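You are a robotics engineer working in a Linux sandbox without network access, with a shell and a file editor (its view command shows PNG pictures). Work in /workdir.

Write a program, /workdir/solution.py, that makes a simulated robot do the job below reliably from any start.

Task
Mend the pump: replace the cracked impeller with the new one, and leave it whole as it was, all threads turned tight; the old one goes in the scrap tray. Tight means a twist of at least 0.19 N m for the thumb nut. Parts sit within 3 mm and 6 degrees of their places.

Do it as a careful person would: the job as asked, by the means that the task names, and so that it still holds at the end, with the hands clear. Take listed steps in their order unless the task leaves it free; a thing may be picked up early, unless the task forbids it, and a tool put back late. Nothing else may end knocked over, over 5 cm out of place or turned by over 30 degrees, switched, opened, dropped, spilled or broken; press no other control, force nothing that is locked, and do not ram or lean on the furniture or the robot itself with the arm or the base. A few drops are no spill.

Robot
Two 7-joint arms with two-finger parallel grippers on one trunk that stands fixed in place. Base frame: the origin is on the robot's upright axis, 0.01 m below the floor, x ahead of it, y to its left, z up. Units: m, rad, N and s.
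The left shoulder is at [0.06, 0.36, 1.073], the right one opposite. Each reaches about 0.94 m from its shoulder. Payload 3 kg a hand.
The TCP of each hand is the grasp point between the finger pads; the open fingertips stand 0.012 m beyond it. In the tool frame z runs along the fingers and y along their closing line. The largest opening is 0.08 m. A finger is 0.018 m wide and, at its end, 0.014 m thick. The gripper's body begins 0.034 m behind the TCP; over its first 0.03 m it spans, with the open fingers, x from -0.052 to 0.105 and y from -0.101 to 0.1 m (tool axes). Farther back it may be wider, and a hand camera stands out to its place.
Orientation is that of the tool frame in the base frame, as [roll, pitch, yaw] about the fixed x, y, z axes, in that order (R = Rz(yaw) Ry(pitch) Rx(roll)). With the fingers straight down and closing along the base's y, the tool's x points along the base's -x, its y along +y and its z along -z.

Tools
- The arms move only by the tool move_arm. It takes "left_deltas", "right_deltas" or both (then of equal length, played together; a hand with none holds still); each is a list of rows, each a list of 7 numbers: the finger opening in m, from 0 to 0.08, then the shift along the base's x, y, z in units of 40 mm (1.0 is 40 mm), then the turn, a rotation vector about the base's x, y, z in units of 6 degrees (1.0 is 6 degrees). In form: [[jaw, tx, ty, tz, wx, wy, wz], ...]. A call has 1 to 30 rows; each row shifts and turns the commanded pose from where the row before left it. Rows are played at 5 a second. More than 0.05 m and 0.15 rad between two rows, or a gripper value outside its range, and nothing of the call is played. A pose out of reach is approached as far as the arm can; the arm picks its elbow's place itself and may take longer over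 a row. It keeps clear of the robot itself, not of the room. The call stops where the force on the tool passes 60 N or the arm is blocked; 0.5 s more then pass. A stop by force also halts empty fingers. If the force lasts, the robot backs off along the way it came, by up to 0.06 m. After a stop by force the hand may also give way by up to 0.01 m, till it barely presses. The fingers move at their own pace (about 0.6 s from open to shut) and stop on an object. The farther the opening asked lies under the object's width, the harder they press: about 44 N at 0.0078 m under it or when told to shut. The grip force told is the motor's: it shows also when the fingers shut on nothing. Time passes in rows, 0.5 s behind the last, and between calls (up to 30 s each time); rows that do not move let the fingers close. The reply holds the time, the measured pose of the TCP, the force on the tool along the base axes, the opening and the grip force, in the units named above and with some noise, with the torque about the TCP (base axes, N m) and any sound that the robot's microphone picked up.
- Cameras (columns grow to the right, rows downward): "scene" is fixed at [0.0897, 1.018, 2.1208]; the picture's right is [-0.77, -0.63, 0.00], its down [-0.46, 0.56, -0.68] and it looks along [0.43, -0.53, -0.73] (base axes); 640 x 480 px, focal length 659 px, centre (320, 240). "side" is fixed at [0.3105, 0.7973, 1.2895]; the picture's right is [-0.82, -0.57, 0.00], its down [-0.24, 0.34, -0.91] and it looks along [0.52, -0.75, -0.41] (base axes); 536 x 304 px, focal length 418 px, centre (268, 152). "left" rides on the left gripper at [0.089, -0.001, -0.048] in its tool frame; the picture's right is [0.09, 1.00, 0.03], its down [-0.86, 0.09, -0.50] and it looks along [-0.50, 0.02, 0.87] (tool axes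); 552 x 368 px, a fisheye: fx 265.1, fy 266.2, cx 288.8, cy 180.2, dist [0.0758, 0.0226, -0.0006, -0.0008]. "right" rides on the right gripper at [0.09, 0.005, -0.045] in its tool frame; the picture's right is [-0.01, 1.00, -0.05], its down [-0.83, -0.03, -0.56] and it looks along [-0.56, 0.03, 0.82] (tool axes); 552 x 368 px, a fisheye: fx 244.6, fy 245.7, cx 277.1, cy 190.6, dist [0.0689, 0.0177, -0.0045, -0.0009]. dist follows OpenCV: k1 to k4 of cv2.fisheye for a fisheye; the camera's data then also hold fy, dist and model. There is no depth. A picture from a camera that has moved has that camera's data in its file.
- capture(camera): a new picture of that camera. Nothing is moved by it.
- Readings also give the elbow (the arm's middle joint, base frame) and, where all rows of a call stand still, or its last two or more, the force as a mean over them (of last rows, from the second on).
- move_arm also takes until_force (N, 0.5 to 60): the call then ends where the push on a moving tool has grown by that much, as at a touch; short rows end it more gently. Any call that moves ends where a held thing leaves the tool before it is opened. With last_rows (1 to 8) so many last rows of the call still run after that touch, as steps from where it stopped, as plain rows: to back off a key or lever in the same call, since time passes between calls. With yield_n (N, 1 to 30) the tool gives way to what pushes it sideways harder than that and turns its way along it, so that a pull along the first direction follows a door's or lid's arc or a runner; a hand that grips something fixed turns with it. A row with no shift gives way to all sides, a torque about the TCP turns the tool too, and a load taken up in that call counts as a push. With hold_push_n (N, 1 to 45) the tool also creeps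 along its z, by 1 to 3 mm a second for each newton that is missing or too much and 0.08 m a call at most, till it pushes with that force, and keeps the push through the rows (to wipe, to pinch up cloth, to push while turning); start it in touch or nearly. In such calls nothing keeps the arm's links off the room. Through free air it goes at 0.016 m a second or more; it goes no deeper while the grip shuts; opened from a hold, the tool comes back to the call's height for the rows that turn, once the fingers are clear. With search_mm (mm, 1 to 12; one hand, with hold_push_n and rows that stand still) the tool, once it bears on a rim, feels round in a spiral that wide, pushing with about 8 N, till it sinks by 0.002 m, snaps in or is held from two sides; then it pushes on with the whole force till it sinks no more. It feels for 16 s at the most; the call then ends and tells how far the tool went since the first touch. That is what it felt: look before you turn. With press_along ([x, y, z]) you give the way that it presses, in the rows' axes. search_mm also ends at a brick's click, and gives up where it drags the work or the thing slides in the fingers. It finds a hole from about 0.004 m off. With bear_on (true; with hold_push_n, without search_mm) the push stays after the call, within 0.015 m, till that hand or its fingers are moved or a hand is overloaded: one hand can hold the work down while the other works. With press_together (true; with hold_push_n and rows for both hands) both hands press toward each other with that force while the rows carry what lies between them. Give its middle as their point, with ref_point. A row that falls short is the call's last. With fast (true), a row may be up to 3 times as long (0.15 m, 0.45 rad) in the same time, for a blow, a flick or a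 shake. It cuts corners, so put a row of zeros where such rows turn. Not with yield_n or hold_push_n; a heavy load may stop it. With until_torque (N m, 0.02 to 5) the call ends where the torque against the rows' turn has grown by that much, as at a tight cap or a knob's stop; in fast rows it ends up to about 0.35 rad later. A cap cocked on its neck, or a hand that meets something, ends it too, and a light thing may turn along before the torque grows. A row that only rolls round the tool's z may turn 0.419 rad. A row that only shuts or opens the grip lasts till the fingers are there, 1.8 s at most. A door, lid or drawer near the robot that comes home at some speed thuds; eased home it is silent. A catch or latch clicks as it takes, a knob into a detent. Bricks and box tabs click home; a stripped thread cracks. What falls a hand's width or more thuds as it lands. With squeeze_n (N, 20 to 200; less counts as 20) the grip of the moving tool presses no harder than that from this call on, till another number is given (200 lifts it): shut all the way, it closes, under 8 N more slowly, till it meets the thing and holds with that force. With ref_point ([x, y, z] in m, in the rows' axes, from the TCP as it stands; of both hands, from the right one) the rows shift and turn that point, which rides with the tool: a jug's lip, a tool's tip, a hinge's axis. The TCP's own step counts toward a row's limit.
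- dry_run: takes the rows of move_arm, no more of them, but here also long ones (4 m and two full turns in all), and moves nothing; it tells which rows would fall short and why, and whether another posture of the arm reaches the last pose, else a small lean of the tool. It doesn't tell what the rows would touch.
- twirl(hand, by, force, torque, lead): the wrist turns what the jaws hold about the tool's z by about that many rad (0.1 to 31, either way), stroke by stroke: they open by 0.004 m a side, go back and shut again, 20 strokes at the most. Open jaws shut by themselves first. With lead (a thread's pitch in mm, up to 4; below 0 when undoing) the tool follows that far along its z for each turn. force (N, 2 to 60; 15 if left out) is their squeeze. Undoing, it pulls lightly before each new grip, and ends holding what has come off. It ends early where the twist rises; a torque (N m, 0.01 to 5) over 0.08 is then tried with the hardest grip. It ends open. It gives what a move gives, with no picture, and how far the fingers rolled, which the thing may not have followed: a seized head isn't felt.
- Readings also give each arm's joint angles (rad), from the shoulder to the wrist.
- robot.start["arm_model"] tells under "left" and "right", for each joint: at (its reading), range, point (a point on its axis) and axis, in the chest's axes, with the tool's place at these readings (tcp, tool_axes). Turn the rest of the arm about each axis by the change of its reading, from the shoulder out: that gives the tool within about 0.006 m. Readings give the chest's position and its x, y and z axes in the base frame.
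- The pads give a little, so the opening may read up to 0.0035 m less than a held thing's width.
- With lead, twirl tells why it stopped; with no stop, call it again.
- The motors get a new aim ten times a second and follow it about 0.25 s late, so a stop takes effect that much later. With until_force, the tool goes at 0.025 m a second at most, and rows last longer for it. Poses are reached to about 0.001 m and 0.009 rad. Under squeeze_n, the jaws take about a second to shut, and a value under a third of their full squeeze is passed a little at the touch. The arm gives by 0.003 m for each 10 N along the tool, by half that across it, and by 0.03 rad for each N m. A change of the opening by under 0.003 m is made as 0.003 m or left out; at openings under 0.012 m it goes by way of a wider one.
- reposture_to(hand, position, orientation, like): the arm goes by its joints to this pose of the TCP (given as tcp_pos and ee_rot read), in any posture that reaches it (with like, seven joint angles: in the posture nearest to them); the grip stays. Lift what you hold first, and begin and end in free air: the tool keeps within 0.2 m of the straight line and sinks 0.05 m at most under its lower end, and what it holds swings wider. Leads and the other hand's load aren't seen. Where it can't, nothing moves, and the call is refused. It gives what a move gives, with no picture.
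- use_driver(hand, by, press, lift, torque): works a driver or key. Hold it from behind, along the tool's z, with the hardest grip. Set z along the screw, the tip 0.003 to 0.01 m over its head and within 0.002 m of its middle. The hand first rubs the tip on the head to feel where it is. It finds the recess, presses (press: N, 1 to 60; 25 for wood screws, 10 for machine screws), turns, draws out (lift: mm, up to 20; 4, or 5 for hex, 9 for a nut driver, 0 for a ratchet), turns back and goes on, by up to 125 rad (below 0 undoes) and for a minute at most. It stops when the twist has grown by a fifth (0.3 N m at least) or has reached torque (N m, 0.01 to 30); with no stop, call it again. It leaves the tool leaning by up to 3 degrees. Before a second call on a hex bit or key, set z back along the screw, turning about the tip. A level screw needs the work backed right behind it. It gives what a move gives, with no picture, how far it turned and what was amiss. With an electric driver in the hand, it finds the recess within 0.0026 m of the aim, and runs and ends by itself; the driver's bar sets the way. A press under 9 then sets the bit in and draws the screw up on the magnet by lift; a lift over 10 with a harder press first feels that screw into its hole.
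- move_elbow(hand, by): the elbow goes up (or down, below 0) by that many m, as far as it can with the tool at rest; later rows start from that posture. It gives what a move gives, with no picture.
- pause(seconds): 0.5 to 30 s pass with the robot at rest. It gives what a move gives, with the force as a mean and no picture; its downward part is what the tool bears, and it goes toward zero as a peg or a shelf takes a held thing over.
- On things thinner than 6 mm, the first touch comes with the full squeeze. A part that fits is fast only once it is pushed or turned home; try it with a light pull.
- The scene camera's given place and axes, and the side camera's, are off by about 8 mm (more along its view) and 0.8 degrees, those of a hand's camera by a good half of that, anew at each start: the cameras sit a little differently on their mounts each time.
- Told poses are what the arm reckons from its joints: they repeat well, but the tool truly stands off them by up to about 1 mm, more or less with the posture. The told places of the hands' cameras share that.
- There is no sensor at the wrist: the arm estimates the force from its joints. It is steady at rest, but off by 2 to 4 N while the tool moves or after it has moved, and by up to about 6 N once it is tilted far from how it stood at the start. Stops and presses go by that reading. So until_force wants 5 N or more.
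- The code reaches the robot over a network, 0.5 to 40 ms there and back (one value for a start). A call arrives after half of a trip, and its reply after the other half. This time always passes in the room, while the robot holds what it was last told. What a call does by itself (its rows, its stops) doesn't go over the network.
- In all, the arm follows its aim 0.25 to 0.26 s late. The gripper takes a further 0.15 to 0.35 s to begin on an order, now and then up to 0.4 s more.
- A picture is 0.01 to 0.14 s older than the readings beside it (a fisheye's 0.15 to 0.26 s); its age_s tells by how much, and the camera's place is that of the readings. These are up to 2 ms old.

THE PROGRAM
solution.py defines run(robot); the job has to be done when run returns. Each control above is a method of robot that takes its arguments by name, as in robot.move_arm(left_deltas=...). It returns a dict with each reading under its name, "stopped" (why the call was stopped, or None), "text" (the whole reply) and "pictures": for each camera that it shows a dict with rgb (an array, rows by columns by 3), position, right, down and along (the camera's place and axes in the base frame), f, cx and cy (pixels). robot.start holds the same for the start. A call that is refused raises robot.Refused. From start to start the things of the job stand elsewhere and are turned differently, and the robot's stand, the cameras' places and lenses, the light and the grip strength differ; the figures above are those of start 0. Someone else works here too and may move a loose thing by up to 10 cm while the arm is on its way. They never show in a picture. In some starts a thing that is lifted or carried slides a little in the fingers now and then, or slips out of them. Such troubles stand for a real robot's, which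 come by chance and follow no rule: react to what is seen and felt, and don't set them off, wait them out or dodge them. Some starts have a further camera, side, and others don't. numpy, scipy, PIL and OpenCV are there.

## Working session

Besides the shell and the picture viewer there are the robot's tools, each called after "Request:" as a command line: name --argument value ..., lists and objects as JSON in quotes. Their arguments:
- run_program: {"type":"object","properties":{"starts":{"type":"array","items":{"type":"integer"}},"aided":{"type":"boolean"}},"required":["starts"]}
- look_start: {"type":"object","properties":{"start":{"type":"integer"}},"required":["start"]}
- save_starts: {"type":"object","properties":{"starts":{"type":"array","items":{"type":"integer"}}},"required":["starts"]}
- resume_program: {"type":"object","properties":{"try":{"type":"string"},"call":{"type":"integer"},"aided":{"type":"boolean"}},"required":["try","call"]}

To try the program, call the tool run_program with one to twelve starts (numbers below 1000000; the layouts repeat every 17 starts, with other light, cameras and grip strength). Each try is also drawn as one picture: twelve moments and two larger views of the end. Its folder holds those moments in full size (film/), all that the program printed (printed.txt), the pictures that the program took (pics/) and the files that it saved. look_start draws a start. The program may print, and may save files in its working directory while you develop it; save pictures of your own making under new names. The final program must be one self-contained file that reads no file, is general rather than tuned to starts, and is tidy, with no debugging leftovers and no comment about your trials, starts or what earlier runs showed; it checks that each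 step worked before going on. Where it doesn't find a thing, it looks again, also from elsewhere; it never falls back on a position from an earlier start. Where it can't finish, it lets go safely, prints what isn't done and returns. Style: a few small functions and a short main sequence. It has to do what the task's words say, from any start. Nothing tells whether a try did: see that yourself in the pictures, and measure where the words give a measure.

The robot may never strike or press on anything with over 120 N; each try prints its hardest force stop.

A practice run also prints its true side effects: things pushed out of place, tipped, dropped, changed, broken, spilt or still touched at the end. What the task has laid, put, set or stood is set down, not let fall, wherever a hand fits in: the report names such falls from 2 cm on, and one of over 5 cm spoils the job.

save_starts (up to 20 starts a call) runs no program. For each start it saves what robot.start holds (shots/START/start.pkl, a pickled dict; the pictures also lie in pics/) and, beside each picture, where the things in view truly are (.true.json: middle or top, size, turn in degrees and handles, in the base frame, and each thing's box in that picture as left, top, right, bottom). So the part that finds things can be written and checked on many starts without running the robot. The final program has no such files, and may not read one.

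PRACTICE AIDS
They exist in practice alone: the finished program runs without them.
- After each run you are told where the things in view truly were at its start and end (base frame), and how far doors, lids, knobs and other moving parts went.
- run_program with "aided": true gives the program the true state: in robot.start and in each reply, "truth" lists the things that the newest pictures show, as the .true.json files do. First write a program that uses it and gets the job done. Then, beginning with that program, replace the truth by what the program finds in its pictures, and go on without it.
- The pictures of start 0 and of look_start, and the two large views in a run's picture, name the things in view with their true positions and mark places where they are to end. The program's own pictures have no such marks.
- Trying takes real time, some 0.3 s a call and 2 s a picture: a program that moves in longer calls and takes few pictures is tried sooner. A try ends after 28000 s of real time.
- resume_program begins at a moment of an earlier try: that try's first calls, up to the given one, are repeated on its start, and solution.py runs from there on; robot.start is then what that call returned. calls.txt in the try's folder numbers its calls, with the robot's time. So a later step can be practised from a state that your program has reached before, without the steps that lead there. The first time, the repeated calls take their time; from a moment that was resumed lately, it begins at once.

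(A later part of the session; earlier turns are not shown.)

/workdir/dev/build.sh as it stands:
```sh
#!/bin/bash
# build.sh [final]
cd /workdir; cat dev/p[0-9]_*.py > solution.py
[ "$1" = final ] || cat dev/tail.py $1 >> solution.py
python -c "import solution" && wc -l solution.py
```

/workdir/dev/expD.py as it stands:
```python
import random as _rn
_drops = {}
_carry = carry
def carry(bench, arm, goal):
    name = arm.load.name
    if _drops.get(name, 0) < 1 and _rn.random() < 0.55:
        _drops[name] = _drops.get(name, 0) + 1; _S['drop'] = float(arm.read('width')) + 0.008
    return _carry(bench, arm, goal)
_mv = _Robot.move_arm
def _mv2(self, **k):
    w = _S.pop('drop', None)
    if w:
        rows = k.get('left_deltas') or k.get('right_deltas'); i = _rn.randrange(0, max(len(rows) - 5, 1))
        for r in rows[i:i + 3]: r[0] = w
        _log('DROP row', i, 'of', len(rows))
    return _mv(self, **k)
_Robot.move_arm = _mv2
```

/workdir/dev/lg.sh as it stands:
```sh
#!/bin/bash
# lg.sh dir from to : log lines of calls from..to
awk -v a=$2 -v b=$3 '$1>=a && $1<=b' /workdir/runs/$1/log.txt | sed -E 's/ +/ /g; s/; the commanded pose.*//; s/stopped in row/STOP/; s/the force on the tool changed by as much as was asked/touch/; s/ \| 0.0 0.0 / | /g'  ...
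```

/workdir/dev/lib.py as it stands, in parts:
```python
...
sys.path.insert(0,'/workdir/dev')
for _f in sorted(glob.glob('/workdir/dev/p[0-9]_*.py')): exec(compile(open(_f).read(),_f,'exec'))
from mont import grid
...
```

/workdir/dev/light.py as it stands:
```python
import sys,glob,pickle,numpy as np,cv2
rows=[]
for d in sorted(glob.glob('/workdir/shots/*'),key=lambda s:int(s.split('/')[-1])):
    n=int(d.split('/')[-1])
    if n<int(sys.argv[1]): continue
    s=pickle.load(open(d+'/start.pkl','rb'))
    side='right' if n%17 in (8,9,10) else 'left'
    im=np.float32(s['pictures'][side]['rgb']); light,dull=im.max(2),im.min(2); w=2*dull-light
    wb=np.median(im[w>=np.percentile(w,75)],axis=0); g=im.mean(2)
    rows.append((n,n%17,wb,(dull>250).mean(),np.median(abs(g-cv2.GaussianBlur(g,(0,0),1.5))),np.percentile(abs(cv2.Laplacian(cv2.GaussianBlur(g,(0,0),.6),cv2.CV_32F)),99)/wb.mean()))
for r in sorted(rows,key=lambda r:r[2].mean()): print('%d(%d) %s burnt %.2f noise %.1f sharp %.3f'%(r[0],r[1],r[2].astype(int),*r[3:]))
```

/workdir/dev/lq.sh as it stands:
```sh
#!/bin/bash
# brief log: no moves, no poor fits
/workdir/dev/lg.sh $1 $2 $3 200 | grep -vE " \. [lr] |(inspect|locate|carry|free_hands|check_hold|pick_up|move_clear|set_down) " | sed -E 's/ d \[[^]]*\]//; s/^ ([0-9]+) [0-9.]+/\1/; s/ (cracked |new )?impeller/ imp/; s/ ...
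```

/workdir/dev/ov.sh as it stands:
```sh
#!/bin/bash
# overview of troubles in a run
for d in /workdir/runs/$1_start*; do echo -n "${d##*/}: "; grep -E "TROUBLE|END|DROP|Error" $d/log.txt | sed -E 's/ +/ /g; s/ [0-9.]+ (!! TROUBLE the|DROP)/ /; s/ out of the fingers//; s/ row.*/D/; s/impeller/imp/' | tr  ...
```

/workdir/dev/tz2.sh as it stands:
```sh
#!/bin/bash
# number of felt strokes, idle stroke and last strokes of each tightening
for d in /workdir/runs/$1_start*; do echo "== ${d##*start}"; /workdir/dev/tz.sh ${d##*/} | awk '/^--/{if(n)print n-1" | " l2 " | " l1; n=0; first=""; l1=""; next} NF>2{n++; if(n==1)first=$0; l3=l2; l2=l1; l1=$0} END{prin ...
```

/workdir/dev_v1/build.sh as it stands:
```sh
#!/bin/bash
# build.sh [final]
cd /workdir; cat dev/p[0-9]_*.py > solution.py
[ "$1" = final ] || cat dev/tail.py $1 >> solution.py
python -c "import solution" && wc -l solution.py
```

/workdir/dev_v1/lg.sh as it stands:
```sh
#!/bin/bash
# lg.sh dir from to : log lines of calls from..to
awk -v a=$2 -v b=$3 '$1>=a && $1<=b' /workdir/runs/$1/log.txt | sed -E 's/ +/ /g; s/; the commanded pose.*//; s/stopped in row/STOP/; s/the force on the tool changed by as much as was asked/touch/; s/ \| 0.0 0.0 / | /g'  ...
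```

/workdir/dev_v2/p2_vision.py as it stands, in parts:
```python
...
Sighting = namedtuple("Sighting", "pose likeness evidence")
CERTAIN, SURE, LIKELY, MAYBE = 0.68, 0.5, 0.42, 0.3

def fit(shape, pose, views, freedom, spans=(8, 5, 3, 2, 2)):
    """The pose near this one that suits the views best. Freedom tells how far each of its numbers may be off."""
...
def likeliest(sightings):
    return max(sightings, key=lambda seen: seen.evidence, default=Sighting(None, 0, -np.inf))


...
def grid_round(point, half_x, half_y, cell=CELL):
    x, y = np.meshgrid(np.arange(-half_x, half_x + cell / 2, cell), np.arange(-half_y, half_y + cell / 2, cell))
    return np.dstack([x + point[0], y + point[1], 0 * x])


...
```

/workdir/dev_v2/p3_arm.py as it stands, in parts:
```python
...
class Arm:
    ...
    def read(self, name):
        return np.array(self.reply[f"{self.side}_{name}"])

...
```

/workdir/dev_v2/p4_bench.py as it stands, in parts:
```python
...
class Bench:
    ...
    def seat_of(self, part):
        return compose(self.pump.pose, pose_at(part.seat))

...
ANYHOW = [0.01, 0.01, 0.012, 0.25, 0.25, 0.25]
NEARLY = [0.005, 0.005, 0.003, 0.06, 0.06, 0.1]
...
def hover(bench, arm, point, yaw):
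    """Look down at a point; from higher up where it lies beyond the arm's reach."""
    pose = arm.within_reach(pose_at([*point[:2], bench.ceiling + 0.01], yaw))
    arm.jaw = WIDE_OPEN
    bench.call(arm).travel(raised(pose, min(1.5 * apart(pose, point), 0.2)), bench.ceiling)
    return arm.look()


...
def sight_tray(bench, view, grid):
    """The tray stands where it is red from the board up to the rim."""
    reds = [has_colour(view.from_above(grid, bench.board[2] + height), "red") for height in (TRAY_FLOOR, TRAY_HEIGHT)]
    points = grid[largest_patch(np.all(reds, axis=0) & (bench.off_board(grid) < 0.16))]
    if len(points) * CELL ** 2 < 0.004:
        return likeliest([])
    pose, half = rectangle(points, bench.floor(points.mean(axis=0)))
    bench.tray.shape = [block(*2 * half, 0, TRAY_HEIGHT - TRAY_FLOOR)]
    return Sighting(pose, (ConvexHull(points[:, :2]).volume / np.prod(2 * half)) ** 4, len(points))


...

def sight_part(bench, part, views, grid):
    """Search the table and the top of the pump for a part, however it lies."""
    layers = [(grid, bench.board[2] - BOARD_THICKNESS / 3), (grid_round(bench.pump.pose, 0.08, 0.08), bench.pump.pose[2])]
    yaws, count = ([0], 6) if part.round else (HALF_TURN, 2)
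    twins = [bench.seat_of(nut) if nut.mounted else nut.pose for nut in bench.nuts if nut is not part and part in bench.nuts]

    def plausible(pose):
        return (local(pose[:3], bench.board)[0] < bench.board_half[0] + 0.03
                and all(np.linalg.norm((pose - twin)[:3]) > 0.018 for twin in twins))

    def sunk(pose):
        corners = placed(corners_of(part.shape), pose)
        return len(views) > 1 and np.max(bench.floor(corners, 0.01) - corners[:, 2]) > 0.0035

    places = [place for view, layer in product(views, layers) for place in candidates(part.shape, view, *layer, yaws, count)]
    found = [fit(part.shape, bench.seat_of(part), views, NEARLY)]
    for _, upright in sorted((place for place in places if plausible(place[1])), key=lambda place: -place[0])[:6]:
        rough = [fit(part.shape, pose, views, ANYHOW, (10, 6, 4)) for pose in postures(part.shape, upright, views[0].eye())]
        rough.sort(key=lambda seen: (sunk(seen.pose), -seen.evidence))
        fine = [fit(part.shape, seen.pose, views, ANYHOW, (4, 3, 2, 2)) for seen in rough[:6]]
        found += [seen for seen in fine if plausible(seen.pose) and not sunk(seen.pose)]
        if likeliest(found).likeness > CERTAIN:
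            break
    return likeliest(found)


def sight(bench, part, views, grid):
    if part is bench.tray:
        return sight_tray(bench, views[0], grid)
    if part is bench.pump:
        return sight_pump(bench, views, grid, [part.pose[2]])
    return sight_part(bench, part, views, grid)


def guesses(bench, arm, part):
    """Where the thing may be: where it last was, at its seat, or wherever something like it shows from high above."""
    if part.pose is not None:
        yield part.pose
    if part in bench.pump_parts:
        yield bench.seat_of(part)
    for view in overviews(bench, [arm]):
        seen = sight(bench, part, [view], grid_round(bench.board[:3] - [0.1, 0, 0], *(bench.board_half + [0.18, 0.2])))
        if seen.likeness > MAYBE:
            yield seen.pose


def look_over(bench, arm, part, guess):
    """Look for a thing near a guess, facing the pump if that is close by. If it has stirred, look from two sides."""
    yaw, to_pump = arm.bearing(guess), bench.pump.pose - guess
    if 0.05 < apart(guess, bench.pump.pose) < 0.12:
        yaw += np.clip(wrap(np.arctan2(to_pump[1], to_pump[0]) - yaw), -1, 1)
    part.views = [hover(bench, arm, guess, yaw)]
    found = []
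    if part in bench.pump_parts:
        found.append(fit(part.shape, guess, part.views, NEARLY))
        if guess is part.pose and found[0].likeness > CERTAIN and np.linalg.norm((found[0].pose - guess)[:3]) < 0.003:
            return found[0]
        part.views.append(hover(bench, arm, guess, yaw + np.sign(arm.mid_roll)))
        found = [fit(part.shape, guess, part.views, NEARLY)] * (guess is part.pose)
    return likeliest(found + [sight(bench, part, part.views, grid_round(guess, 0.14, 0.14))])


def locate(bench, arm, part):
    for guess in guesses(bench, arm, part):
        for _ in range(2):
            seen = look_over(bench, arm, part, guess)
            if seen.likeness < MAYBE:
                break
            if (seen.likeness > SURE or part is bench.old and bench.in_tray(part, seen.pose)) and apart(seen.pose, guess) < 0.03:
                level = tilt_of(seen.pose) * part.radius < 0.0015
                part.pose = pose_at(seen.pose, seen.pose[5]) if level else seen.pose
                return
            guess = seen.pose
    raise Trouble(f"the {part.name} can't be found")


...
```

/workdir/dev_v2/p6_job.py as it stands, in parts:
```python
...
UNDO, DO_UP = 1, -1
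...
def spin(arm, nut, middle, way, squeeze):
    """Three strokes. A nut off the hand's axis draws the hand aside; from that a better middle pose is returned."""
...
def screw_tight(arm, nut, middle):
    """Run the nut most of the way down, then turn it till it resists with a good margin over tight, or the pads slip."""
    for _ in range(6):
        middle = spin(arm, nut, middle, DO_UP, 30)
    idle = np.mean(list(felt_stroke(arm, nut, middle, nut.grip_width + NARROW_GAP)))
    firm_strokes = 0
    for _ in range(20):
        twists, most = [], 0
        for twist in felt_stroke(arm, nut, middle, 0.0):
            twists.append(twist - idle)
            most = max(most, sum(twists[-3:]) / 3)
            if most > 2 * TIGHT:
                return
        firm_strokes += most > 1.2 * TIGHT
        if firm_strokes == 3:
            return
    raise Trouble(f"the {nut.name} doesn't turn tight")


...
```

View /workdir/v/a.png

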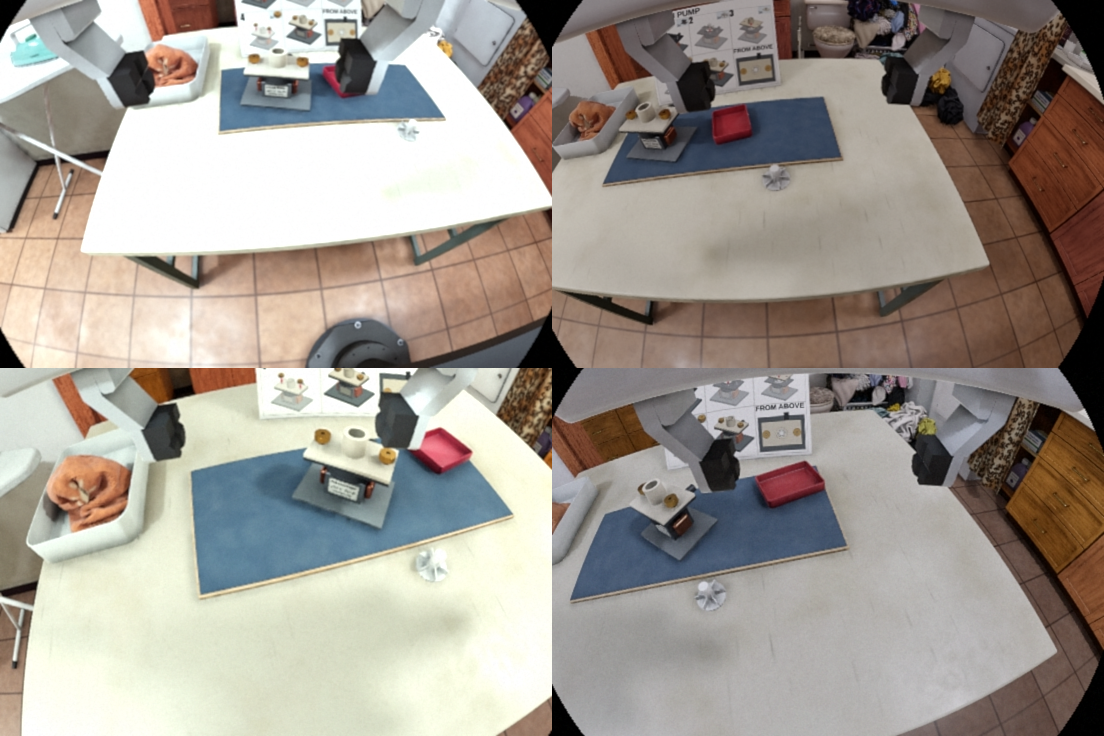

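```bash
cd /workdir && python - <<'E'
def sub(p,a,b):
    s=open(p).read(); assert s.count(a)==1,(p,a,s.count(a)); open(p,'w').write(s.replace(a,b))
sub('dev/p5_handling.py','for _ in range(6):\n        middle = spin(arm, nut, middle, DO_UP','for _ in range(5):\n        middle = spin(arm, nut, middle, DO_UP')
sub('dev/p4_bench.py','if (seen.likeness > SURE or part is bench.old','if (seen.likeness > LIKELY or part is bench.old')
sub('dev/p4_bench.py','np.prod(2 * half)) ** 4','np.prod(2 * half)) ** 5')
sub('dev/p2_vision.py','0.68, 0.5, 0.42, 0.3','0.68, 0.5, 0.4, 0.3')
E
dev/build.sh dev/expD.py; dev/lq.sh 019_start107 298 420 125 | grep -vE "lower|comes_free|close_on"
```

```text
1417 solution.py
302 TRUE nut [591. 57. 828.] foot 0.82 yaw 146 tilt 0
302 fit (v48) [591 57 820 | 0 -0 -22] L 0.87
302 insert nut
303 !! TROUBLE the nut slipped out of the fingers
307 mount nut
309 TRUE nut [601. 4. 803.] foot 0.795 yaw -116 tilt 180
309 sight_pump (v49) ([759 63 882 | -111] 0.864 153.4)
311 TRUE nut [778. 111. 896.] foot 0.889 yaw -161 tilt 0
311 fit (v50) [645 42 879 | 0 -0 -53] L 0.00
313 fit (v50 v51) [645 43 880 | -0 0 -53] L 0.00
313 sight_part nut (v50 v51) ([601 4 810 | 176 -28 -12] 0.8665 122.4)
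315 fit (v52) [601 3 809 | 178 -4 3] L 0.79
317 fit (v52 v53) [601 4 810 | 179 8 11] L 0.81
317 sight_part nut (v52 v53) ([602 9 795 | 18 -5 -2] 0.6926 55.75)
317 best_grasp left nut -> None
317 best_grasp left nut -> None
317 best_grasp right nut -> None
317 !! TROUBLE the nut is out of reach
319 mount nut
321 sight_pump (v54) ([759 63 882 | -111] 0.854 150.1)
323 fit (v55) [601 8 794 | 18 -4 -1] L 0.49
325 fit (v55 v56) [602 8 792 | 17 -4 -1] L 0.66
325 sight_part nut (v55 v56) ([601 4 810 | 85 -157 -122] 0.784 104.5)
325 best_grasp left nut -> [601 3 811 | -9 -34 -14]
325 best_grasp left nut -> [601 3 811 | -9 -34 -14]
327 fit (v55 v56 v57) [601 4 811 | 80 -160 -126] L 0.74
333 TRUE nut [587. 7. 823.] foot 0.815 yaw -116 tilt 180
333 fit (v58) [588 8 831 | 51 -171 -147] L 0.85
333 best_landing left nut -> (13.33 [543 38 809 | 42 -30 -125])
335 TRUE nut [548. 46. 833.] foot 0.818 yaw 143 tilt 93
335 fit (v59) [544 40 834 | -73 55 37] L 0.81
340 mount nut
342 TRUE nut [549. 45. 807.] foot 0.792 yaw 143 tilt 90
342 fit (v60) [544 38 808 | -72 52 38] L 0.65
344 TRUE nut [778. 111. 896.] foot 0.889 yaw -161 tilt 0
344 fit (v60 v61) [544 38 807 | -72 53 37] L 0.68
344 sight_part nut (v60 v61) ([544 38 806 | -71 53 11] 0.6954 74.74)
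344 best_grasp left nut -> [551 47 812 | -21 20 -126]
344 best_grasp left nut -> [551 47 812 | -21 20 -126]
346 fit (v60 v61 v62) [544 38 806 | -71 53 11] L 0.77
352 TRUE nut [556. 54. 829.] foot 0.814 yaw 143 tilt 90
352 fit (v63) [552 47 829 | -71 53 12] L 0.78
352 best_landing left nut -> (1 [537 34 808 | 42 -30 -126])
354 TRUE nut [539. 38. 829.] foot 0.819 yaw 155 tilt 9
354 fit (v64) [539 37 821 | -6 4 8] L 0.83
359 mount nut
361 TRUE nut [538. 37. 803.] foot 0.795 yaw 155 tilt 0
361 fit (v65) [536 36 796 | -6 4 8] L 0.91
363 TRUE nut [778. 111. 896.] foot 0.889 yaw -161 tilt 0
363 fit (v65 v66) [537 35 794 | -5 3 9] L 0.93
363 sight_part nut (v65 v66) ([538 36 794 | -0 -1 -0] 0.9395 90.8)
363 best_grasp left nut -> [538 36 808 | -30]
363 best_grasp left nut -> [538 36 808 | -30]
365 fit (v65 v66 v67) [538 36 795 | -0 0 -0] L 0.92
371 TRUE nut [538. 37. 827.] foot 0.819 yaw 156 tilt 0
371 fit (v68) [538 36 820 | -0 0 -0] L 0.85
371 insert nut
372 !! TROUBLE the nut slipped out of the fingers
376 mount nut
378 TRUE nut [595. 19. 803.] foot 0.795 yaw 82 tilt 180
378 sight_pump (v69) ([760 63 882 | -111] 0.8731 155.3)
380 fit (v70) [681 18 905 | 0 -0 -58] L 0.00
382 fit (v70 v71) [681 19 905 | 0 -0 -57] L 0.00
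382 sight_part nut (v70 v71) ([595 18 813 | -176 0 -5] 0.7047 87.42)
384 fit (v72) [594 19 812 | -177 12 -12] L 0.77
386 fit (v72 v73) [595 19 811 | -171 51 -38] L 0.80
386 sight_part nut (v72 v73) ([595 19 811 | 159 83 54] 0.8274 113.9)
386 best_grasp left nut -> [595 19 811 | 0 -52 -178]
386 best_grasp left nut -> [595 19 811 | 0 -52 -178]
388 fit (v72 v73 v74) [596 19 810 | 72 -163 -133] L 0.82
394 TRUE nut [575. 19. 818.] foot 0.81 yaw 82 tilt 180
394 fit (v75) [576 19 826 | 85 -156 -124] L 0.85
394 best_landing left nut -> (12.86 [541 55 809 | -19 -28 -35])
395 !! TROUBLE the nut slipped out of the fingers
399 mount nut
401 TRUE nut [778. 111. 896.] foot 0.889 yaw -161 tilt 0
401 TRUE nut [544. 53. 803.] foot 0.795 yaw -146 tilt 0
401 sight_pump (v76) ([760 63 882 | -111] 0.8582 151.8)
403 fit (v77) [547 51 868 | 63 66 -34] L 0.00
405 fit (v77 v78) [544 50 868 | 64 66 -35] L 0.00
405 sight_part nut (v77 v78) ([544 53 794 | -2 0 -1] 0.9523 92.63)
405 best_grasp left nut -> [544 53 808 | -31]
405 best_grasp left nut -> [544 53 808 | -31]
407 fit (v77 v78 v79) [544 54 795 | 0 0 -1] L 0.93
413 TRUE nut [544. 53. 828.] foot 0.82 yaw -146 tilt 0
413 fit (v80) [544 54 820 | 0 0 -1] L 0.84
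413 insert nut
415 TRUE nut [741. 13. 924.] foot 0.916 yaw 134 tilt 0
415 fit (v81) [741 14 916 | 0 -0 -81] L 0.85
419 screw_tight left nut [741 16 906 | -111]Traceback (most recent call last):
  File "<stdin>", line 3, in <module>
  File "<stdin>", line 2, in sub
AssertionError: ('dev/p5_handling.py', 'for _ in range(6):\n        middle = spin(arm, nut, middle, DO_UP', 0)
```

```bash
cd /workdir && cat > dev/ed.py <<'E'
import glob
def sub(a,b):
    hits=[(p,open(p).read()) for p in sorted(glob.glob('/workdir/dev/p[0-9]_*.py'))]
    hits=[(p,s) for p,s in hits if a in s]
    assert len(hits)==1 and hits[0][1].count(a)==1,(a,[(p,s.count(a)) for p,s in hits])
    open(hits[0][0],'w').write(hits[0][1].replace(a,b))
E
cd dev && python - <<'E'
from ed import sub
sub('for _ in range(6):\n        middle = spin(arm, nut, middle, DO_UP','for _ in range(5):\n        middle = spin(arm, nut, middle, DO_UP')
sub('if (seen.likeness > SURE or part is bench.old','if (seen.likeness > LIKELY or part is bench.old')
sub('np.prod(2 * half)) ** 4','np.prod(2 * half)) ** 5')
sub('0.68, 0.5, 0.42, 0.3','0.68, 0.5, 0.4, 0.3')
sub('''def sight_part(bench, part, views, grid):
    """Search the table and the top of the pump for a part, however it lies."""''','''def sight_part(bench, part, views, grid, hints=()):
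    """Search the table and the top of the pump for a part, however it lies. Hints are poses that it may well have."""''')
sub('''    found = [fit(part.shape, bench.seat_of(part), views, NEARLY)]
''','''    found = possible(fit(part.shape, hint, views, NEARLY) for hint in (bench.seat_of(part), *hints))
''')
sub('''        fine = [fit(part.shape, seen.pose, views, ANYHOW, (4, 3, 2, 2)) for seen in rough[:6]]
        found += [seen for seen in fine if plausible(seen.pose) and not sunk(seen.pose)]
''','''        found += possible(fit(part.shape, seen.pose, views, ANYHOW, (4, 3, 2, 2)) for seen in rough[:6])
''')
sub('''> 0.0035

''','''> 0.0035

    def possible(sightings):
        return [seen for seen in sightings if plausible(seen.pose) and not sunk(seen.pose)]

''')
sub('''def sight(bench, part, views, grid):''','''def sight(bench, part, views, grid, hints=()):''')
sub('''    return sight_part(bench, part, views, grid)''','''    return sight_part(bench, part, views, grid, hints)''')
sub('''    found = []
    if part in bench.pump_parts:
        found.append(fit(part.shape, guess, part.views, NEARLY))
        if guess is part.pose and found[0].likeness > CERTAIN and np.linalg.norm((found[0].pose - guess)[:3]) < 0.003:
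            return found[0]
        part.views.append(hover(bench, arm, guess, yaw + np.sign(arm.mid_roll)))
        found = [fit(part.shape, guess, part.views, NEARLY)] * (guess is part.pose)
    return likeliest(found + [sight(bench, part, part.views, grid_round(guess, 0.14, 0.14))])
''','''    if part in bench.pump_parts:
        seen = fit(part.shape, guess, part.views, NEARLY)
        if guess is part.pose and seen.likeness > CERTAIN and np.linalg.norm((seen.pose - guess)[:3]) < 0.003:
            return seen
        part.views.append(hover(bench, arm, guess, yaw + np.sign(arm.mid_roll)))
    return sight(bench, part, part.views, grid_round(guess, 0.14, 0.14), [guess])
''')
E
cd .. && dev/build.sh dev/expD.py; dev/lg.sh 019_start113 340 352 170;  dev/lq.sh 019_start113 428 447 125
```

```text
1417 solution.py
 340 709.0 . l 2 until_f=18 [614.3 194.6 738.3] F [ 0.1 -0.3 1.5] Tz -0.03 w 40.9 0.2 
 341 710.1 . l 1 squeeze=200 [614.3 194.6 738.2] F [-0.1 -0.4 1.4] Tz -0.04 w 23.2 49.5 
 342 711.9 . l 6 [614.3 194.7 762.8] F [ 0.2 0.9 -1.9] Tz 0.02 w 23.2 48.8 
 342 711.9 check_hold left
 343 711.9 TRUE thumb nut [615. 195. 754.] foot 0.746 yaw -170.0 tilt 0
 343 711.9 fit (v56) [613.6 194.2 746.8 | 0.2 0.3 6.4] d [-0.8 -0.7 -0.3] L 0.85
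 343 711.9 fit (v56) [614.4 194.5 746.3 | 0.1 -0.2 6.3] d [0.0 -0.4 -0.8] L 0.85
 343 711.9 fit (v56) [614.8 194.7 746.0 | 0.2 -0.3 6.3] d [0.5 -0.2 2.9] L 0.85
 343 711.9 insert right nut
 343 711.9 carry left [720.0 228.6 860.1 | -0.3 0.1 -99.4]
 344 717.2 . l 23 [720.0 228.4 860.4] F [-1.5 -0.2 -1.5] Tz 0.01 w 23.2 49.3 
 344 717.2 check_hold left
 345 717.2 TRUE thumb nut [720. 228. 849.] foot 0.841 yaw 67.0 tilt 1
 345 717.2 fit (v57) [720.3 231.8 844.0 | -0.0 0.0 -114.2] d [0.4 2.5 -0.4] L 0.38
 345 717.2 fit (v57) [719.9 228.7 841.6 | -0.4 0.3 -113.9] d [0.1 -0.6 -2.9] L 0.90
 345 717.2 fit (v57) [720.0 228.3 841.4 | -0.5 0.3 -114.0] d [0.1 -0.9 0.9] L 0.90
 345 717.2 fit (v57) [728.9 279.3 810.3 | -99.7] d [0.7 0.3 0.0] L 0.84
 345 717.2 fit (v57) [720.5 229.7 816.2 | -99.7] d [0.1 -0.1 0.0] L 0.00
 346 718.4 . l 2 until_f=18 [720.6 229.8 852.9] F [-0.3 0.5 0.1] Tz -0.06 w 23.2 48.8 
 347 720.0 . l 9 until_f=6 [721.3 229.9 848.3] F [0.2 0.5 1.6] Tz -0.02 w 23.2 48.9 STOP 5 (left hand): touch
 348 721.2 . l 7 until_f=6 [719.9 229.5 847.2] F [ 1.2 -0.9 -0.1] Tz 0.0 w 23.2 48.9 STOP 3 (left hand): touch
 348 721.2 lower left -> 0.005972
 349 734.2 . l 3 hold_pu=8 search_=3 [710.1 227.1 840.1] F [ 3. -0.1 3.7] Tz 0.02 w 23.0 49.1 the left tool went since the first touch: [-0.0101, -0.0019, -0.0002]
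 350 735.4 . l 3 until_f=6 [710.1 227.1 840.2] F [1.5 0.5 0.7] Tz -0.01 w 23.0 49.3 STOP 3 (left hand): touch
 350 735.4 lower left -> -0.001028
 351 737.5 . l 8 [710.0 227.2 840.0] F [2. 0.1 1.1] Tz -0.09 w 23.0 48.4 
 352 738.6 . l 1 squeeze=200 [710.0 227.2 840.0] F [ 2.1 -0.1 0.6] Tz -0.15 w 33.0 0.1 
 352 738.6 screw_tight left right nut [710.2 227.1 834.2 | -99.7]
432 mount nut
434 TRUE drain pump [727. 275. 780.] foot 0.731 yaw -104 tilt 0
434 TRUE imp [722. 276. 808.] foot 0.79 yaw -23 tilt 0
434 TRUE pump cover [723. 276. 829.] foot 0.81 yaw -103 tilt 0
434 TRUE nut [734. 325. 824.] foot 0.816 yaw -36 tilt 0
434 TRUE nut [710. 227. 824.] foot 0.816 yaw -163 tilt 0
434 fit (v58) [727 280 810 | -99] L 0.06
434 !! TROUBLE the pump isn't where it was
436 mount nut
438 sight_pump (v59) ([722 276 810 | -103] 0.8489 182.8)
440 fit (v60) [722 276 810 | -104] L 0.55
442 fit (v61) [710 227 815 | -0 -0 -104] L 0.95
442 put_back pump
444 fit (v62) [722 276 810 | -103] L 0.84
447 END
```

Request:
run_program --starts '[211,291,223,262,117,44,0,20,5,9,12,11]' --aided true

```text
start 211: the program ran to its end; ended at 1123 s after 328 calls; force stops 0; side effects: none; picture: runs/021_start211/film.png
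truly, at the start (base frame, m): drain pump middle [0.794, 0.323, 0.802], turned -101.0 degrees; new impeller middle [0.653, 0.006, 0.76], turned -162.0 degrees; pump cover middle [0.788, 0.324, 0.853], turned -101.0 degrees; thumb nut middle [0.799, 0.38, 0.848], turned -101.0 degrees; thumb nut middle [0.778, 0.269, 0.848], turned -101.0 degrees; scrap tray top [0.831, 0.13, 0.756], turned 15.0 degrees
truly, at the end (base frame, m): drain pump middle [0.794, 0.323, 0.802], turned -101.0 degrees; new impeller middle [0.653, 0.006, 0.76], turned -162.0 degrees; pump cover middle [0.788, 0.324, 0.853], turned -101.0 degrees; thumb nut middle [0.799, 0.38, 0.848], turned -101.0 degrees; thumb nut middle [0.778, 0.269, 0.848], turned -101.0 degrees; scrap tray top [0.831, 0.13, 0.756], turned 15.0 degrees
Not done: take stock (pump), draw near (pump), put aside (left nut), put aside (right nut), put aside (cover), scrap (cracked impeller), mount (new impeller), mount (cover), mount (left nut), mount (right nut), put back (pump).

start 291: the program ran to its end; ended at 1237 s after 666 calls; force stops 1, the hardest at 60 N; side effects: none; picture: runs/021_start291/film.png
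truly, at the start (base frame, m): drain pump middle [0.804, 0.262, 0.837], turned -119.0 degrees; new impeller middle [0.655, 0.153, 0.796], turned 49.0 degrees; pump cover middle [0.8, 0.264, 0.886], turned -119.0 degrees; thumb nut middle [0.823, 0.307, 0.881], turned -119.0 degrees; thumb nut middle [0.776, 0.221, 0.881], turned -119.0 degrees; scrap tray top [0.91, 0.036, 0.792], turned 116.0 degrees; blue work board middle [0.811, 0.233, 0.783], turned -78.0 degrees; scrap tray middle [0.91, 0.036, 0.8], turned 116.0 degrees
truly, at the end (base frame, m): drain pump middle [0.797, 0.261, 0.837], turned -120.0 degrees; new impeller middle [0.793, 0.263, 0.864], turned 18.0 degrees; pump cover middle [0.794, 0.263, 0.886], turned -120.0 degrees; thumb nut middle [0.818, 0.305, 0.881], turned -149.0 degrees; thumb nut middle [0.768, 0.221, 0.881], turned -35.0 degrees; cracked impeller middle [0.886, 0.058, 0.81], turned -81.0 degrees; scrap tray top [0.897, 0.027, 0.792], turned 98.0 degrees
The pump is mended.

start 223: the program ran to its end; ended at 2510 s after 745 calls; force stops 0; side effects: none; picture: runs/021_start223/film.png
truly, at the start (base frame, m): drain pump middle [0.804, 0.262, 0.837], turned -119.0 degrees; new impeller middle [0.655, 0.153, 0.796], turned 49.0 degrees; pump cover middle [0.8, 0.264, 0.886], turned -119.0 degrees; thumb nut middle [0.823, 0.307, 0.881], turned -119.0 degrees; thumb nut middle [0.776, 0.221, 0.881], turned -119.0 degrees; scrap tray top [0.91, 0.036, 0.792], turned 116.0 degrees
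truly, at the end (base frame, m): drain pump middle [0.804, 0.262, 0.837], turned -118.0 degrees; new impeller middle [0.8, 0.264, 0.864], turned 20.0 degrees; pump cover middle [0.568, 0.295, 0.804], turned -115.0 degrees; thumb nut middle [0.726, 0.36, 0.796], turned 74.0 degrees; thumb nut middle [0.695, 0.3, 0.796], turned 20.0 degrees; cracked impeller middle [0.894, 0.058, 0.81], turned -114.0 degrees; scrap tray top [0.91, 0.036, 0.792], turned 116.0 degrees
Not done: mount (cover), mount (left nut), mount (right nut), put back (pump).

start 262: the program ran to its end; ended at 1031 s after 562 calls; force stops 0; side effects: none; picture: runs/021_start262/film.png
truly, at the start (base frame, m): drain pump middle [0.794, 0.323, 0.802], turned -101.0 degrees; new impeller middle [0.653, 0.006, 0.76], turned -162.0 degrees; pump cover middle [0.788, 0.324, 0.853], turned -101.0 degrees; thumb nut middle [0.799, 0.38, 0.848], turned -101.0 degrees; thumb nut middle [0.778, 0.268, 0.848], turned -101.0 degrees; cracked impeller middle [0.788, 0.324, 0.831], turned -101.0 degrees; scrap tray top [0.831, 0.13, 0.756], turned 15.0 degrees
truly, at the end (base frame, m): drain pump middle [0.793, 0.322, 0.802], turned -102.0 degrees; new impeller middle [0.787, 0.323, 0.831], turned -146.0 degrees; pump cover middle [0.787, 0.323, 0.853], turned -102.0 degrees; thumb nut middle [0.799, 0.379, 0.848], turned -33.0 degrees; thumb nut middle [0.776, 0.268, 0.848], turned -148.0 degrees; cracked impeller middle [0.809, 0.133, 0.774], turned -105.0 degrees; scrap tray top [0.831, 0.13, 0.756], turned 15.0 degrees
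The pump is mended.

start 117: the program ran to its end; ended at 1016 s after 535 calls; force stops 0; side effects: none; picture: runs/021_start117/film.png
truly, at the start (base frame, m): drain pump middle [0.796, 0.253, 0.833], turned -56.0 degrees; new impeller middle [0.686, 0.119, 0.802], turned -41.0 degrees; pump cover middle [0.791, 0.25, 0.883], turned -56.0 degrees; thumb nut middle [0.761, 0.294, 0.877], turned -56.0 degrees; thumb nut middle [0.821, 0.206, 0.877], turned -56.0 degrees; scrap tray top [0.872, 0.092, 0.788], turned 111.0 degrees; scrap tray middle [0.872, 0.092, 0.797], turned 111.0 degrees
truly, at the end (base frame, m): drain pump middle [0.794, 0.253, 0.833], turned -55.0 degrees; new impeller middle [0.79, 0.25, 0.861], turned -8.0 degrees; pump cover middle [0.79, 0.251, 0.883], turned -55.0 degrees; thumb nut middle [0.759, 0.294, 0.877], turned -19.0 degrees; thumb nut middle [0.82, 0.206, 0.877], turned 174.0 degrees; cracked impeller middle [0.856, 0.087, 0.806], turned -69.0 degrees; scrap tray top [0.872, 0.092, 0.788], turned 111.0 degrees
The pump is mended.

start 44: the program ran to its end; ended at 1193 s after 662 calls; force stops 0; side effects: none; picture: runs/021_start44/film.png
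truly, at the start (base frame, m): drain pump middle [0.809, -0.069, 0.786], turned -60.0 degrees; new impeller middle [0.74, -0.266, 0.756], turned 158.0 degrees; pump cover middle [0.804, -0.071, 0.835], turned -60.0 degrees; thumb nut middle [0.78, -0.028, 0.83], turned -60.0 degrees; thumb nut middle [0.829, -0.114, 0.83], turned -60.0 degrees; scrap tray top [0.94, -0.296, 0.742], turned -157.0 degrees; orange t-shirt middle [0.839, 0.334, 0.764], its own corners (two of the hem, then the upper outer ends) [[0.862, 0.258, 0.733], [0.837, 0.327, 0.733], [0.924, 0.404, 0.733], [0.777, 0.263, 0.733]], the middle of its top edge [0.843, 0.421, 0.737], 20% lying open; wash basin middle [0.849, 0.333, 0.756], turned 13.0 degrees
truly, at the end (base frame, m): drain pump middle [0.809, -0.069, 0.786], turned -59.0 degrees; new impeller middle [0.804, -0.072, 0.814], turned 160.0 degrees; pump cover middle [0.805, -0.071, 0.835], turned -59.0 degrees; thumb nut middle [0.778, -0.029, 0.83], turned 33.0 degrees; thumb nut middle [0.83, -0.114, 0.83], turned -92.0 degrees; cracked impeller middle [0.918, -0.306, 0.759], turned 158.0 degrees; scrap tray top [0.939, -0.296, 0.742], turned -157.0 degrees
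The pump is mended.

start 0: the program ran to its end; ended at 1310 s after 876 calls; force stops 0; side effects: none; picture: runs/021_start0/film.png
truly, at the start (base frame, m): drain pump middle [0.82, 0.305, 0.81], turned -104.0 degrees; new impeller middle [0.767, 0.035, 0.779], turned -75.0 degrees; pump cover middle [0.815, 0.306, 0.859], turned -104.0 degrees; thumb nut middle [0.828, 0.357, 0.854], turned -104.0 degrees; thumb nut middle [0.802, 0.256, 0.854], turned -104.0 degrees; scrap tray top [0.869, -0.025, 0.765], turned 166.0 degrees
truly, at the end (base frame, m): drain pump middle [0.82, 0.306, 0.81], turned -103.0 degrees; new impeller middle [0.816, 0.308, 0.837], turned -61.0 degrees; pump cover middle [0.815, 0.308, 0.859], turned -104.0 degrees; thumb nut middle [0.827, 0.358, 0.854], turned -59.0 degrees; thumb nut middle [0.803, 0.257, 0.854], turned -126.0 degrees; cracked impeller middle [0.838, -0.013, 0.782], turned -115.0 degrees; scrap tray top [0.869, -0.025, 0.765], turned 166.0 degrees
The pump is mended.

start 20: the program ran to its end; ended at 1479 s after 793 calls; force stops 0; side effects: none; picture: runs/021_start20/film.png
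truly, at the start (base frame, m): drain pump middle [0.794, 0.102, 0.865], turned -129.0 degrees; new impeller middle [0.634, 0.001, 0.83], turned -55.0 degrees; pump cover middle [0.79, 0.105, 0.917], turned -129.0 degrees; thumb nut middle [0.824, 0.147, 0.911], turned -129.0 degrees; thumb nut middle [0.756, 0.063, 0.911], turned -129.0 degrees; scrap tray top [0.822, -0.082, 0.817], turned -69.0 degrees; scrap tray middle [0.822, -0.082, 0.826], turned -69.0 degrees; blue work board middle [0.784, 0.138, 0.809], turned -93.0 degrees
truly, at the end (base frame, m): drain pump middle [0.8, 0.1, 0.865], turned -89.0 degrees; new impeller middle [0.794, 0.1, 0.894], turned -18.0 degrees; pump cover middle [0.794, 0.1, 0.917], turned -89.0 degrees; thumb nut middle [0.793, 0.154, 0.911], turned -119.0 degrees; thumb nut middle [0.795, 0.046, 0.911], turned -160.0 degrees; cracked impeller middle [0.805, -0.063, 0.836], turned -84.0 degrees; scrap tray top [0.822, -0.083, 0.817], turned -69.0 degrees
The pump is mended.

start 5: the program ran to its end; ended at 964 s after 539 calls; force stops 0; side effects: none; picture: runs/021_start5/film.png
truly, at the start (base frame, m): drain pump middle [0.765, 0.057, 0.853], turned -113.0 degrees; new impeller middle [0.608, -0.065, 0.822], turned 151.0 degrees; pump cover middle [0.76, 0.059, 0.902], turned -113.0 degrees; thumb nut middle [0.78, 0.107, 0.896], turned -113.0 degrees; thumb nut middle [0.739, 0.012, 0.896], turned -113.0 degrees; scrap tray top [0.759, -0.205, 0.809], turned 56.0 degrees; scrap tray middle [0.759, -0.205, 0.818], turned 56.0 degrees; blue work board middle [0.747, -0.023, 0.8], turned -100.0 degrees
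truly, at the end (base frame, m): drain pump middle [0.762, 0.056, 0.853], turned -116.0 degrees; new impeller middle [0.756, 0.059, 0.88], turned 167.0 degrees; pump cover middle [0.756, 0.059, 0.902], turned -116.0 degrees; thumb nut middle [0.78, 0.105, 0.896], turned -179.0 degrees; thumb nut middle [0.734, 0.012, 0.896], turned 173.0 degrees; cracked impeller middle [0.766, -0.183, 0.827], turned -121.0 degrees; scrap tray top [0.759, -0.205, 0.809], turned 56.0 degrees
The pump is mended.

start 9: the program ran to its end; ended at 1153 s after 608 calls; force stops 0; side effects: none; picture: runs/021_start9/film.png
truly, at the start (base frame, m): drain pump middle [0.768, -0.013, 0.851], turned -73.0 degrees; new impeller middle [0.656, -0.246, 0.818], turned -167.0 degrees; pump cover middle [0.763, -0.014, 0.902], turned -73.0 degrees; thumb nut middle [0.748, 0.036, 0.897], turned -73.0 degrees; thumb nut middle [0.778, -0.064, 0.897], turned -73.0 degrees; scrap tray top [0.807, -0.249, 0.803], turned -102.0 degrees; scrap tray middle [0.807, -0.249, 0.811], turned -102.0 degrees
truly, at the end (base frame, m): drain pump middle [0.768, -0.014, 0.851], turned -74.0 degrees; new impeller middle [0.763, -0.015, 0.879], turned 176.0 degrees; pump cover middle [0.764, -0.015, 0.902], turned -73.0 degrees; thumb nut middle [0.748, 0.035, 0.897], turned 79.0 degrees; thumb nut middle [0.777, -0.066, 0.897], turned -1.0 degrees; cracked impeller middle [0.833, -0.241, 0.82], turned 140.0 degrees; scrap tray top [0.807, -0.248, 0.803], turned -101.0 degrees
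The pump is mended.

start 12: the program ran to its end; ended at 975 s after 416 calls; force stops 0; side effects: none; picture: runs/021_start12/film.png
truly, at the start (base frame, m): drain pump middle [0.668, 0.273, 0.862], turned -59.0 degrees; new impeller middle [0.586, 0.038, 0.825], turned 133.0 degrees; pump cover middle [0.662, 0.27, 0.913], turned -59.0 degrees; thumb nut middle [0.633, 0.319, 0.908], turned -59.0 degrees; thumb nut middle [0.692, 0.222, 0.908], turned -59.0 degrees; scrap tray top [0.809, 0.085, 0.815], turned -95.0 degrees; scrap tray middle [0.809, 0.085, 0.824], turned -95.0 degrees; blue work board middle [0.701, 0.246, 0.806], turned -76.0 degrees
truly, at the end (base frame, m): drain pump middle [0.667, 0.274, 0.862], turned -59.0 degrees; new impeller middle [0.561, 0.095, 0.82], turned 91.0 degrees; pump cover middle [0.472, 0.215, 0.821], turned -59.0 degrees; thumb nut middle [0.572, 0.386, 0.819], turned -92.0 degrees; thumb nut middle [0.692, 0.095, 0.819], turned -27.0 degrees; cracked impeller middle [0.647, 0.27, 0.89], turned 171.0 degrees; scrap tray top [0.809, 0.085, 0.815], turned -95.0 degrees
Not done: scrap (cracked impeller), mount (new impeller), mount (cover), mount (left nut), mount (right nut), put back (pump).

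start 11: the program ran to its end; ended at 2306 s after 906 calls; force stops 0; side effects: dp nut0 on the floor; picture: runs/021_start11/film.png
truly, at the start (base frame, m): drain pump middle [0.735, 0.276, 0.78], turned -98.0 degrees; new impeller middle [0.736, 0.052, 0.749], turned -40.0 degrees; pump cover middle [0.73, 0.277, 0.829], turned -98.0 degrees; thumb nut middle [0.737, 0.327, 0.824], turned -98.0 degrees; thumb nut middle [0.723, 0.227, 0.824], turned -98.0 degrees; scrap tray top [0.87, -0.043, 0.735], turned -141.0 degrees; scrap tray middle [0.87, -0.043, 0.744], turned -141.0 degrees; blue work board middle [0.792, 0.157, 0.726], turned -84.0 degrees
truly, at the end (base frame, m): drain pump middle [0.734, 0.278, 0.78], turned -97.0 degrees; new impeller middle [0.729, 0.278, 0.808], turned -18.0 degrees; pump cover middle [0.729, 0.278, 0.829], turned -97.0 degrees; thumb nut middle [-0.124, 0.229, 0.013], turned -149.0 degrees; thumb nut middle [0.735, 0.328, 0.824], turned 12.0 degrees; cracked impeller middle [0.843, -0.047, 0.753], turned -113.0 degrees; scrap tray top [0.87, -0.043, 0.735], turned -141.0 degrees
Not done: mount (right nut).
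```

```bash
cd /workdir; dev/ov.sh 021; dev/lq.sh 021_start211 20 90 110 | grep -v "^[0-9]* fit" | head -30
```

```text
021_start0:  168 D; 169 new imp slipped; 523 D; 524 right nut slipped; 543 fingers don't get round the right nut; 576 right nut slipped; 876 1310.5 END cpu 56;
021_start11:  67 D; 68 left nut slipped; 112 left nut can't be found; 154 left nut can't be found; 196 left nut can't be found; 242 left nut can't be found; 284 left nut can't be found; 356 D; 378 D; 379 new imp slipped; 725 right nut can't be found; 767 right nut can't be found; 809 right nut can't be found; 855 right nut can't be found; 897 right nut can't be found; 906 2305.7 END cpu 681;
021_start117:  178 cover has moved; 350 D; 351 right nut slipped; 535 1015.9 END cpu 86;
021_start12:  77 D; 78 left nut slipped; 184 D; 185 cracked imp slipped; 209 cracked imp has moved; 221 cracked imp has moved; 233 cracked imp has moved; 245 cracked imp has moved; 257 cracked imp has moved; 273 D; 274 new imp slipped; 305 left arm doesn't reach its goal; 330 left arm doesn't reach its goal; 355 left arm doesn't reach its goal; 380 left arm doesn't reach its goal; 405 left arm doesn't reach its goal; 416 974.9 END cpu 150;
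021_start20:  78 D; 79 left nut slipped; 137 left nut doesn't come off; 190 fingers don't get round the right nut; 206 fingers don't get round the right nut; 222 fingers don't get round the right nut; 238 fingers don't get round the right nut; 262 621.1 !! TROUBLE a move was refused (row 1 steps farther than aD; 304 D; 305 right nut slipped; 331 D; 332 cover slipped; 384 D; 385 new imp slipped; 438 pump isn't where it was; 483 pump isn't where it was; 793 1479.2 END cpu 76;
021_start211:  63 new imp can't be found; 130 new imp can't be found; 201 new imp can't be found; 260 new imp can't be found; 323 new imp can't be found; 328 1123.1 END cpu 490;
021_start223:  64 new imp can't be found; 185 D; 186 right nut slipped; 229 D; 230 cover slipped; 286 cover can't be found; 340 cover can't be found; 386 cover can't be found; 424 cover can't be found; 474 cover can't be found; 490 D; 491 cracked imp slipped; 584 cover can't be found; 618 cover can't be found; 656 cover can't be found; 694 cover can't be found; 740 cover can't be found; 745 2510.4 END cpu 1094;
021_start262:  61 D; 62 left nut slipped; 162 D; 163 cover slipped; 211 D; 212 new imp slipped; 562 1031.1 END cpu 74;
021_start291:  65 D; 66 left nut slipped; 183 D; 184 cracked imp slipped; 209 fingers don't get round the cracked imp; 220 left arm was stopped on its way; 239 fingers don't get round the cracked imp; 255 fingers don't get round the cracked imp; 497 D; 498 right nut slipped; 666 1237.3 END cpu 67;
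021_start44:  113 D; 114 right nut slipped; 137 D; 138 cover slipped; 163 D; 164 cracked imp slipped; 182 cracked imp has moved; 200 cracked imp has moved; 287 D; 288 left nut slipped; 662 1193.1 END cpu 60;
021_start5:  98 D; 99 right nut slipped; 118 D; 119 cover slipped; 142 cover slipped; 539 964.2 END cpu 49;
021_start9:  152 D; 153 cracked imp slipped; 200 D; 201 new imp slipped; 256 cover has moved; 278 D; 279 cover slipped; 427 D; 428 right nut slipped; 608 1153.0 END cpu 74;
21 sight_part imp (v8) ([737 248 768 | -63 12 16] 0.378 12.41)
25 sight_part imp (v9 v10) ([788 308 844 | -18 10 4] 0.2617 -9.572)
29 sight_part imp (v11 v12) ([807 290 787 | 152 41 -54] 0.1376 -29.88)
31 sight_part imp (v13) ([858 345 774 | 80 -89 -3] 0.3615 9.785)
35 sight_part imp (v14 v15) ([785 337 855 | 2 -56 0] 0.2629 -9.015)
37 sight_part imp (v16) ([802 507 772 | 135 34 24] 0.4158 18.99)
41 sight_part imp (v17 v18) ([768 345 875 | -20 -106 -13] 0.3765 17.51)
45 sight_part imp (v19 v20) ([783 326 867 | 112 89 -13] 0.1768 -22.67)
47 sight_part imp (v21) ([844 365 773 | -70 7 -2] 0.3285 4.529)
51 sight_part imp (v22 v23) ([801 496 763 | -34 31 2] 0.1636 -19.4)
53 sight_part imp (v24) ([824 419 763 | 9 50 -4] 0.4203 19.72)
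57 sight_part imp (v25 v26) ([777 504 777 | 142 5 5] 0.1735 -27.44)
59 sight_part imp (v27) ([795 360 756 | -14 20 -0] 0.4113 17.7)
63 sight_part imp (v28 v29) ([784 327 857 | 59 82 8] 0.198 -20.7)
63 !! TROUBLE the imp can't be found
65 take_stock pump
65 survey 
68 sight_pump (v30) ([779 283 856 | -101] 0.7256 107.2)
68 calibrate left (0.05 0.05 0.05 0)
71 sight_pump (v31) ([780 322 848 | -101] 0.8759 203.3)
73 sight_pump (v32) ([780 317 843 | -101] 0.7736 159.6)
75 sight_pump (v33) ([779 319 843 | -101] 0.7773 163.2)
77 sight_pump (v34) ([785 327 842 | -101] 0.8065 163.6)
79 sight_pump (v35) ([790 326 846 | -101] 0.8291 182.5)
79 feel_height left
81 lower left -> 0.0003228
84 sight_part imp (v36) ([839 392 777 | 120 -128 -94] 0.4715 22.29)
88 sight_part imp (v37 v38) ([808 329 786 | 12 147 76] 0.1973 -24.96)
```

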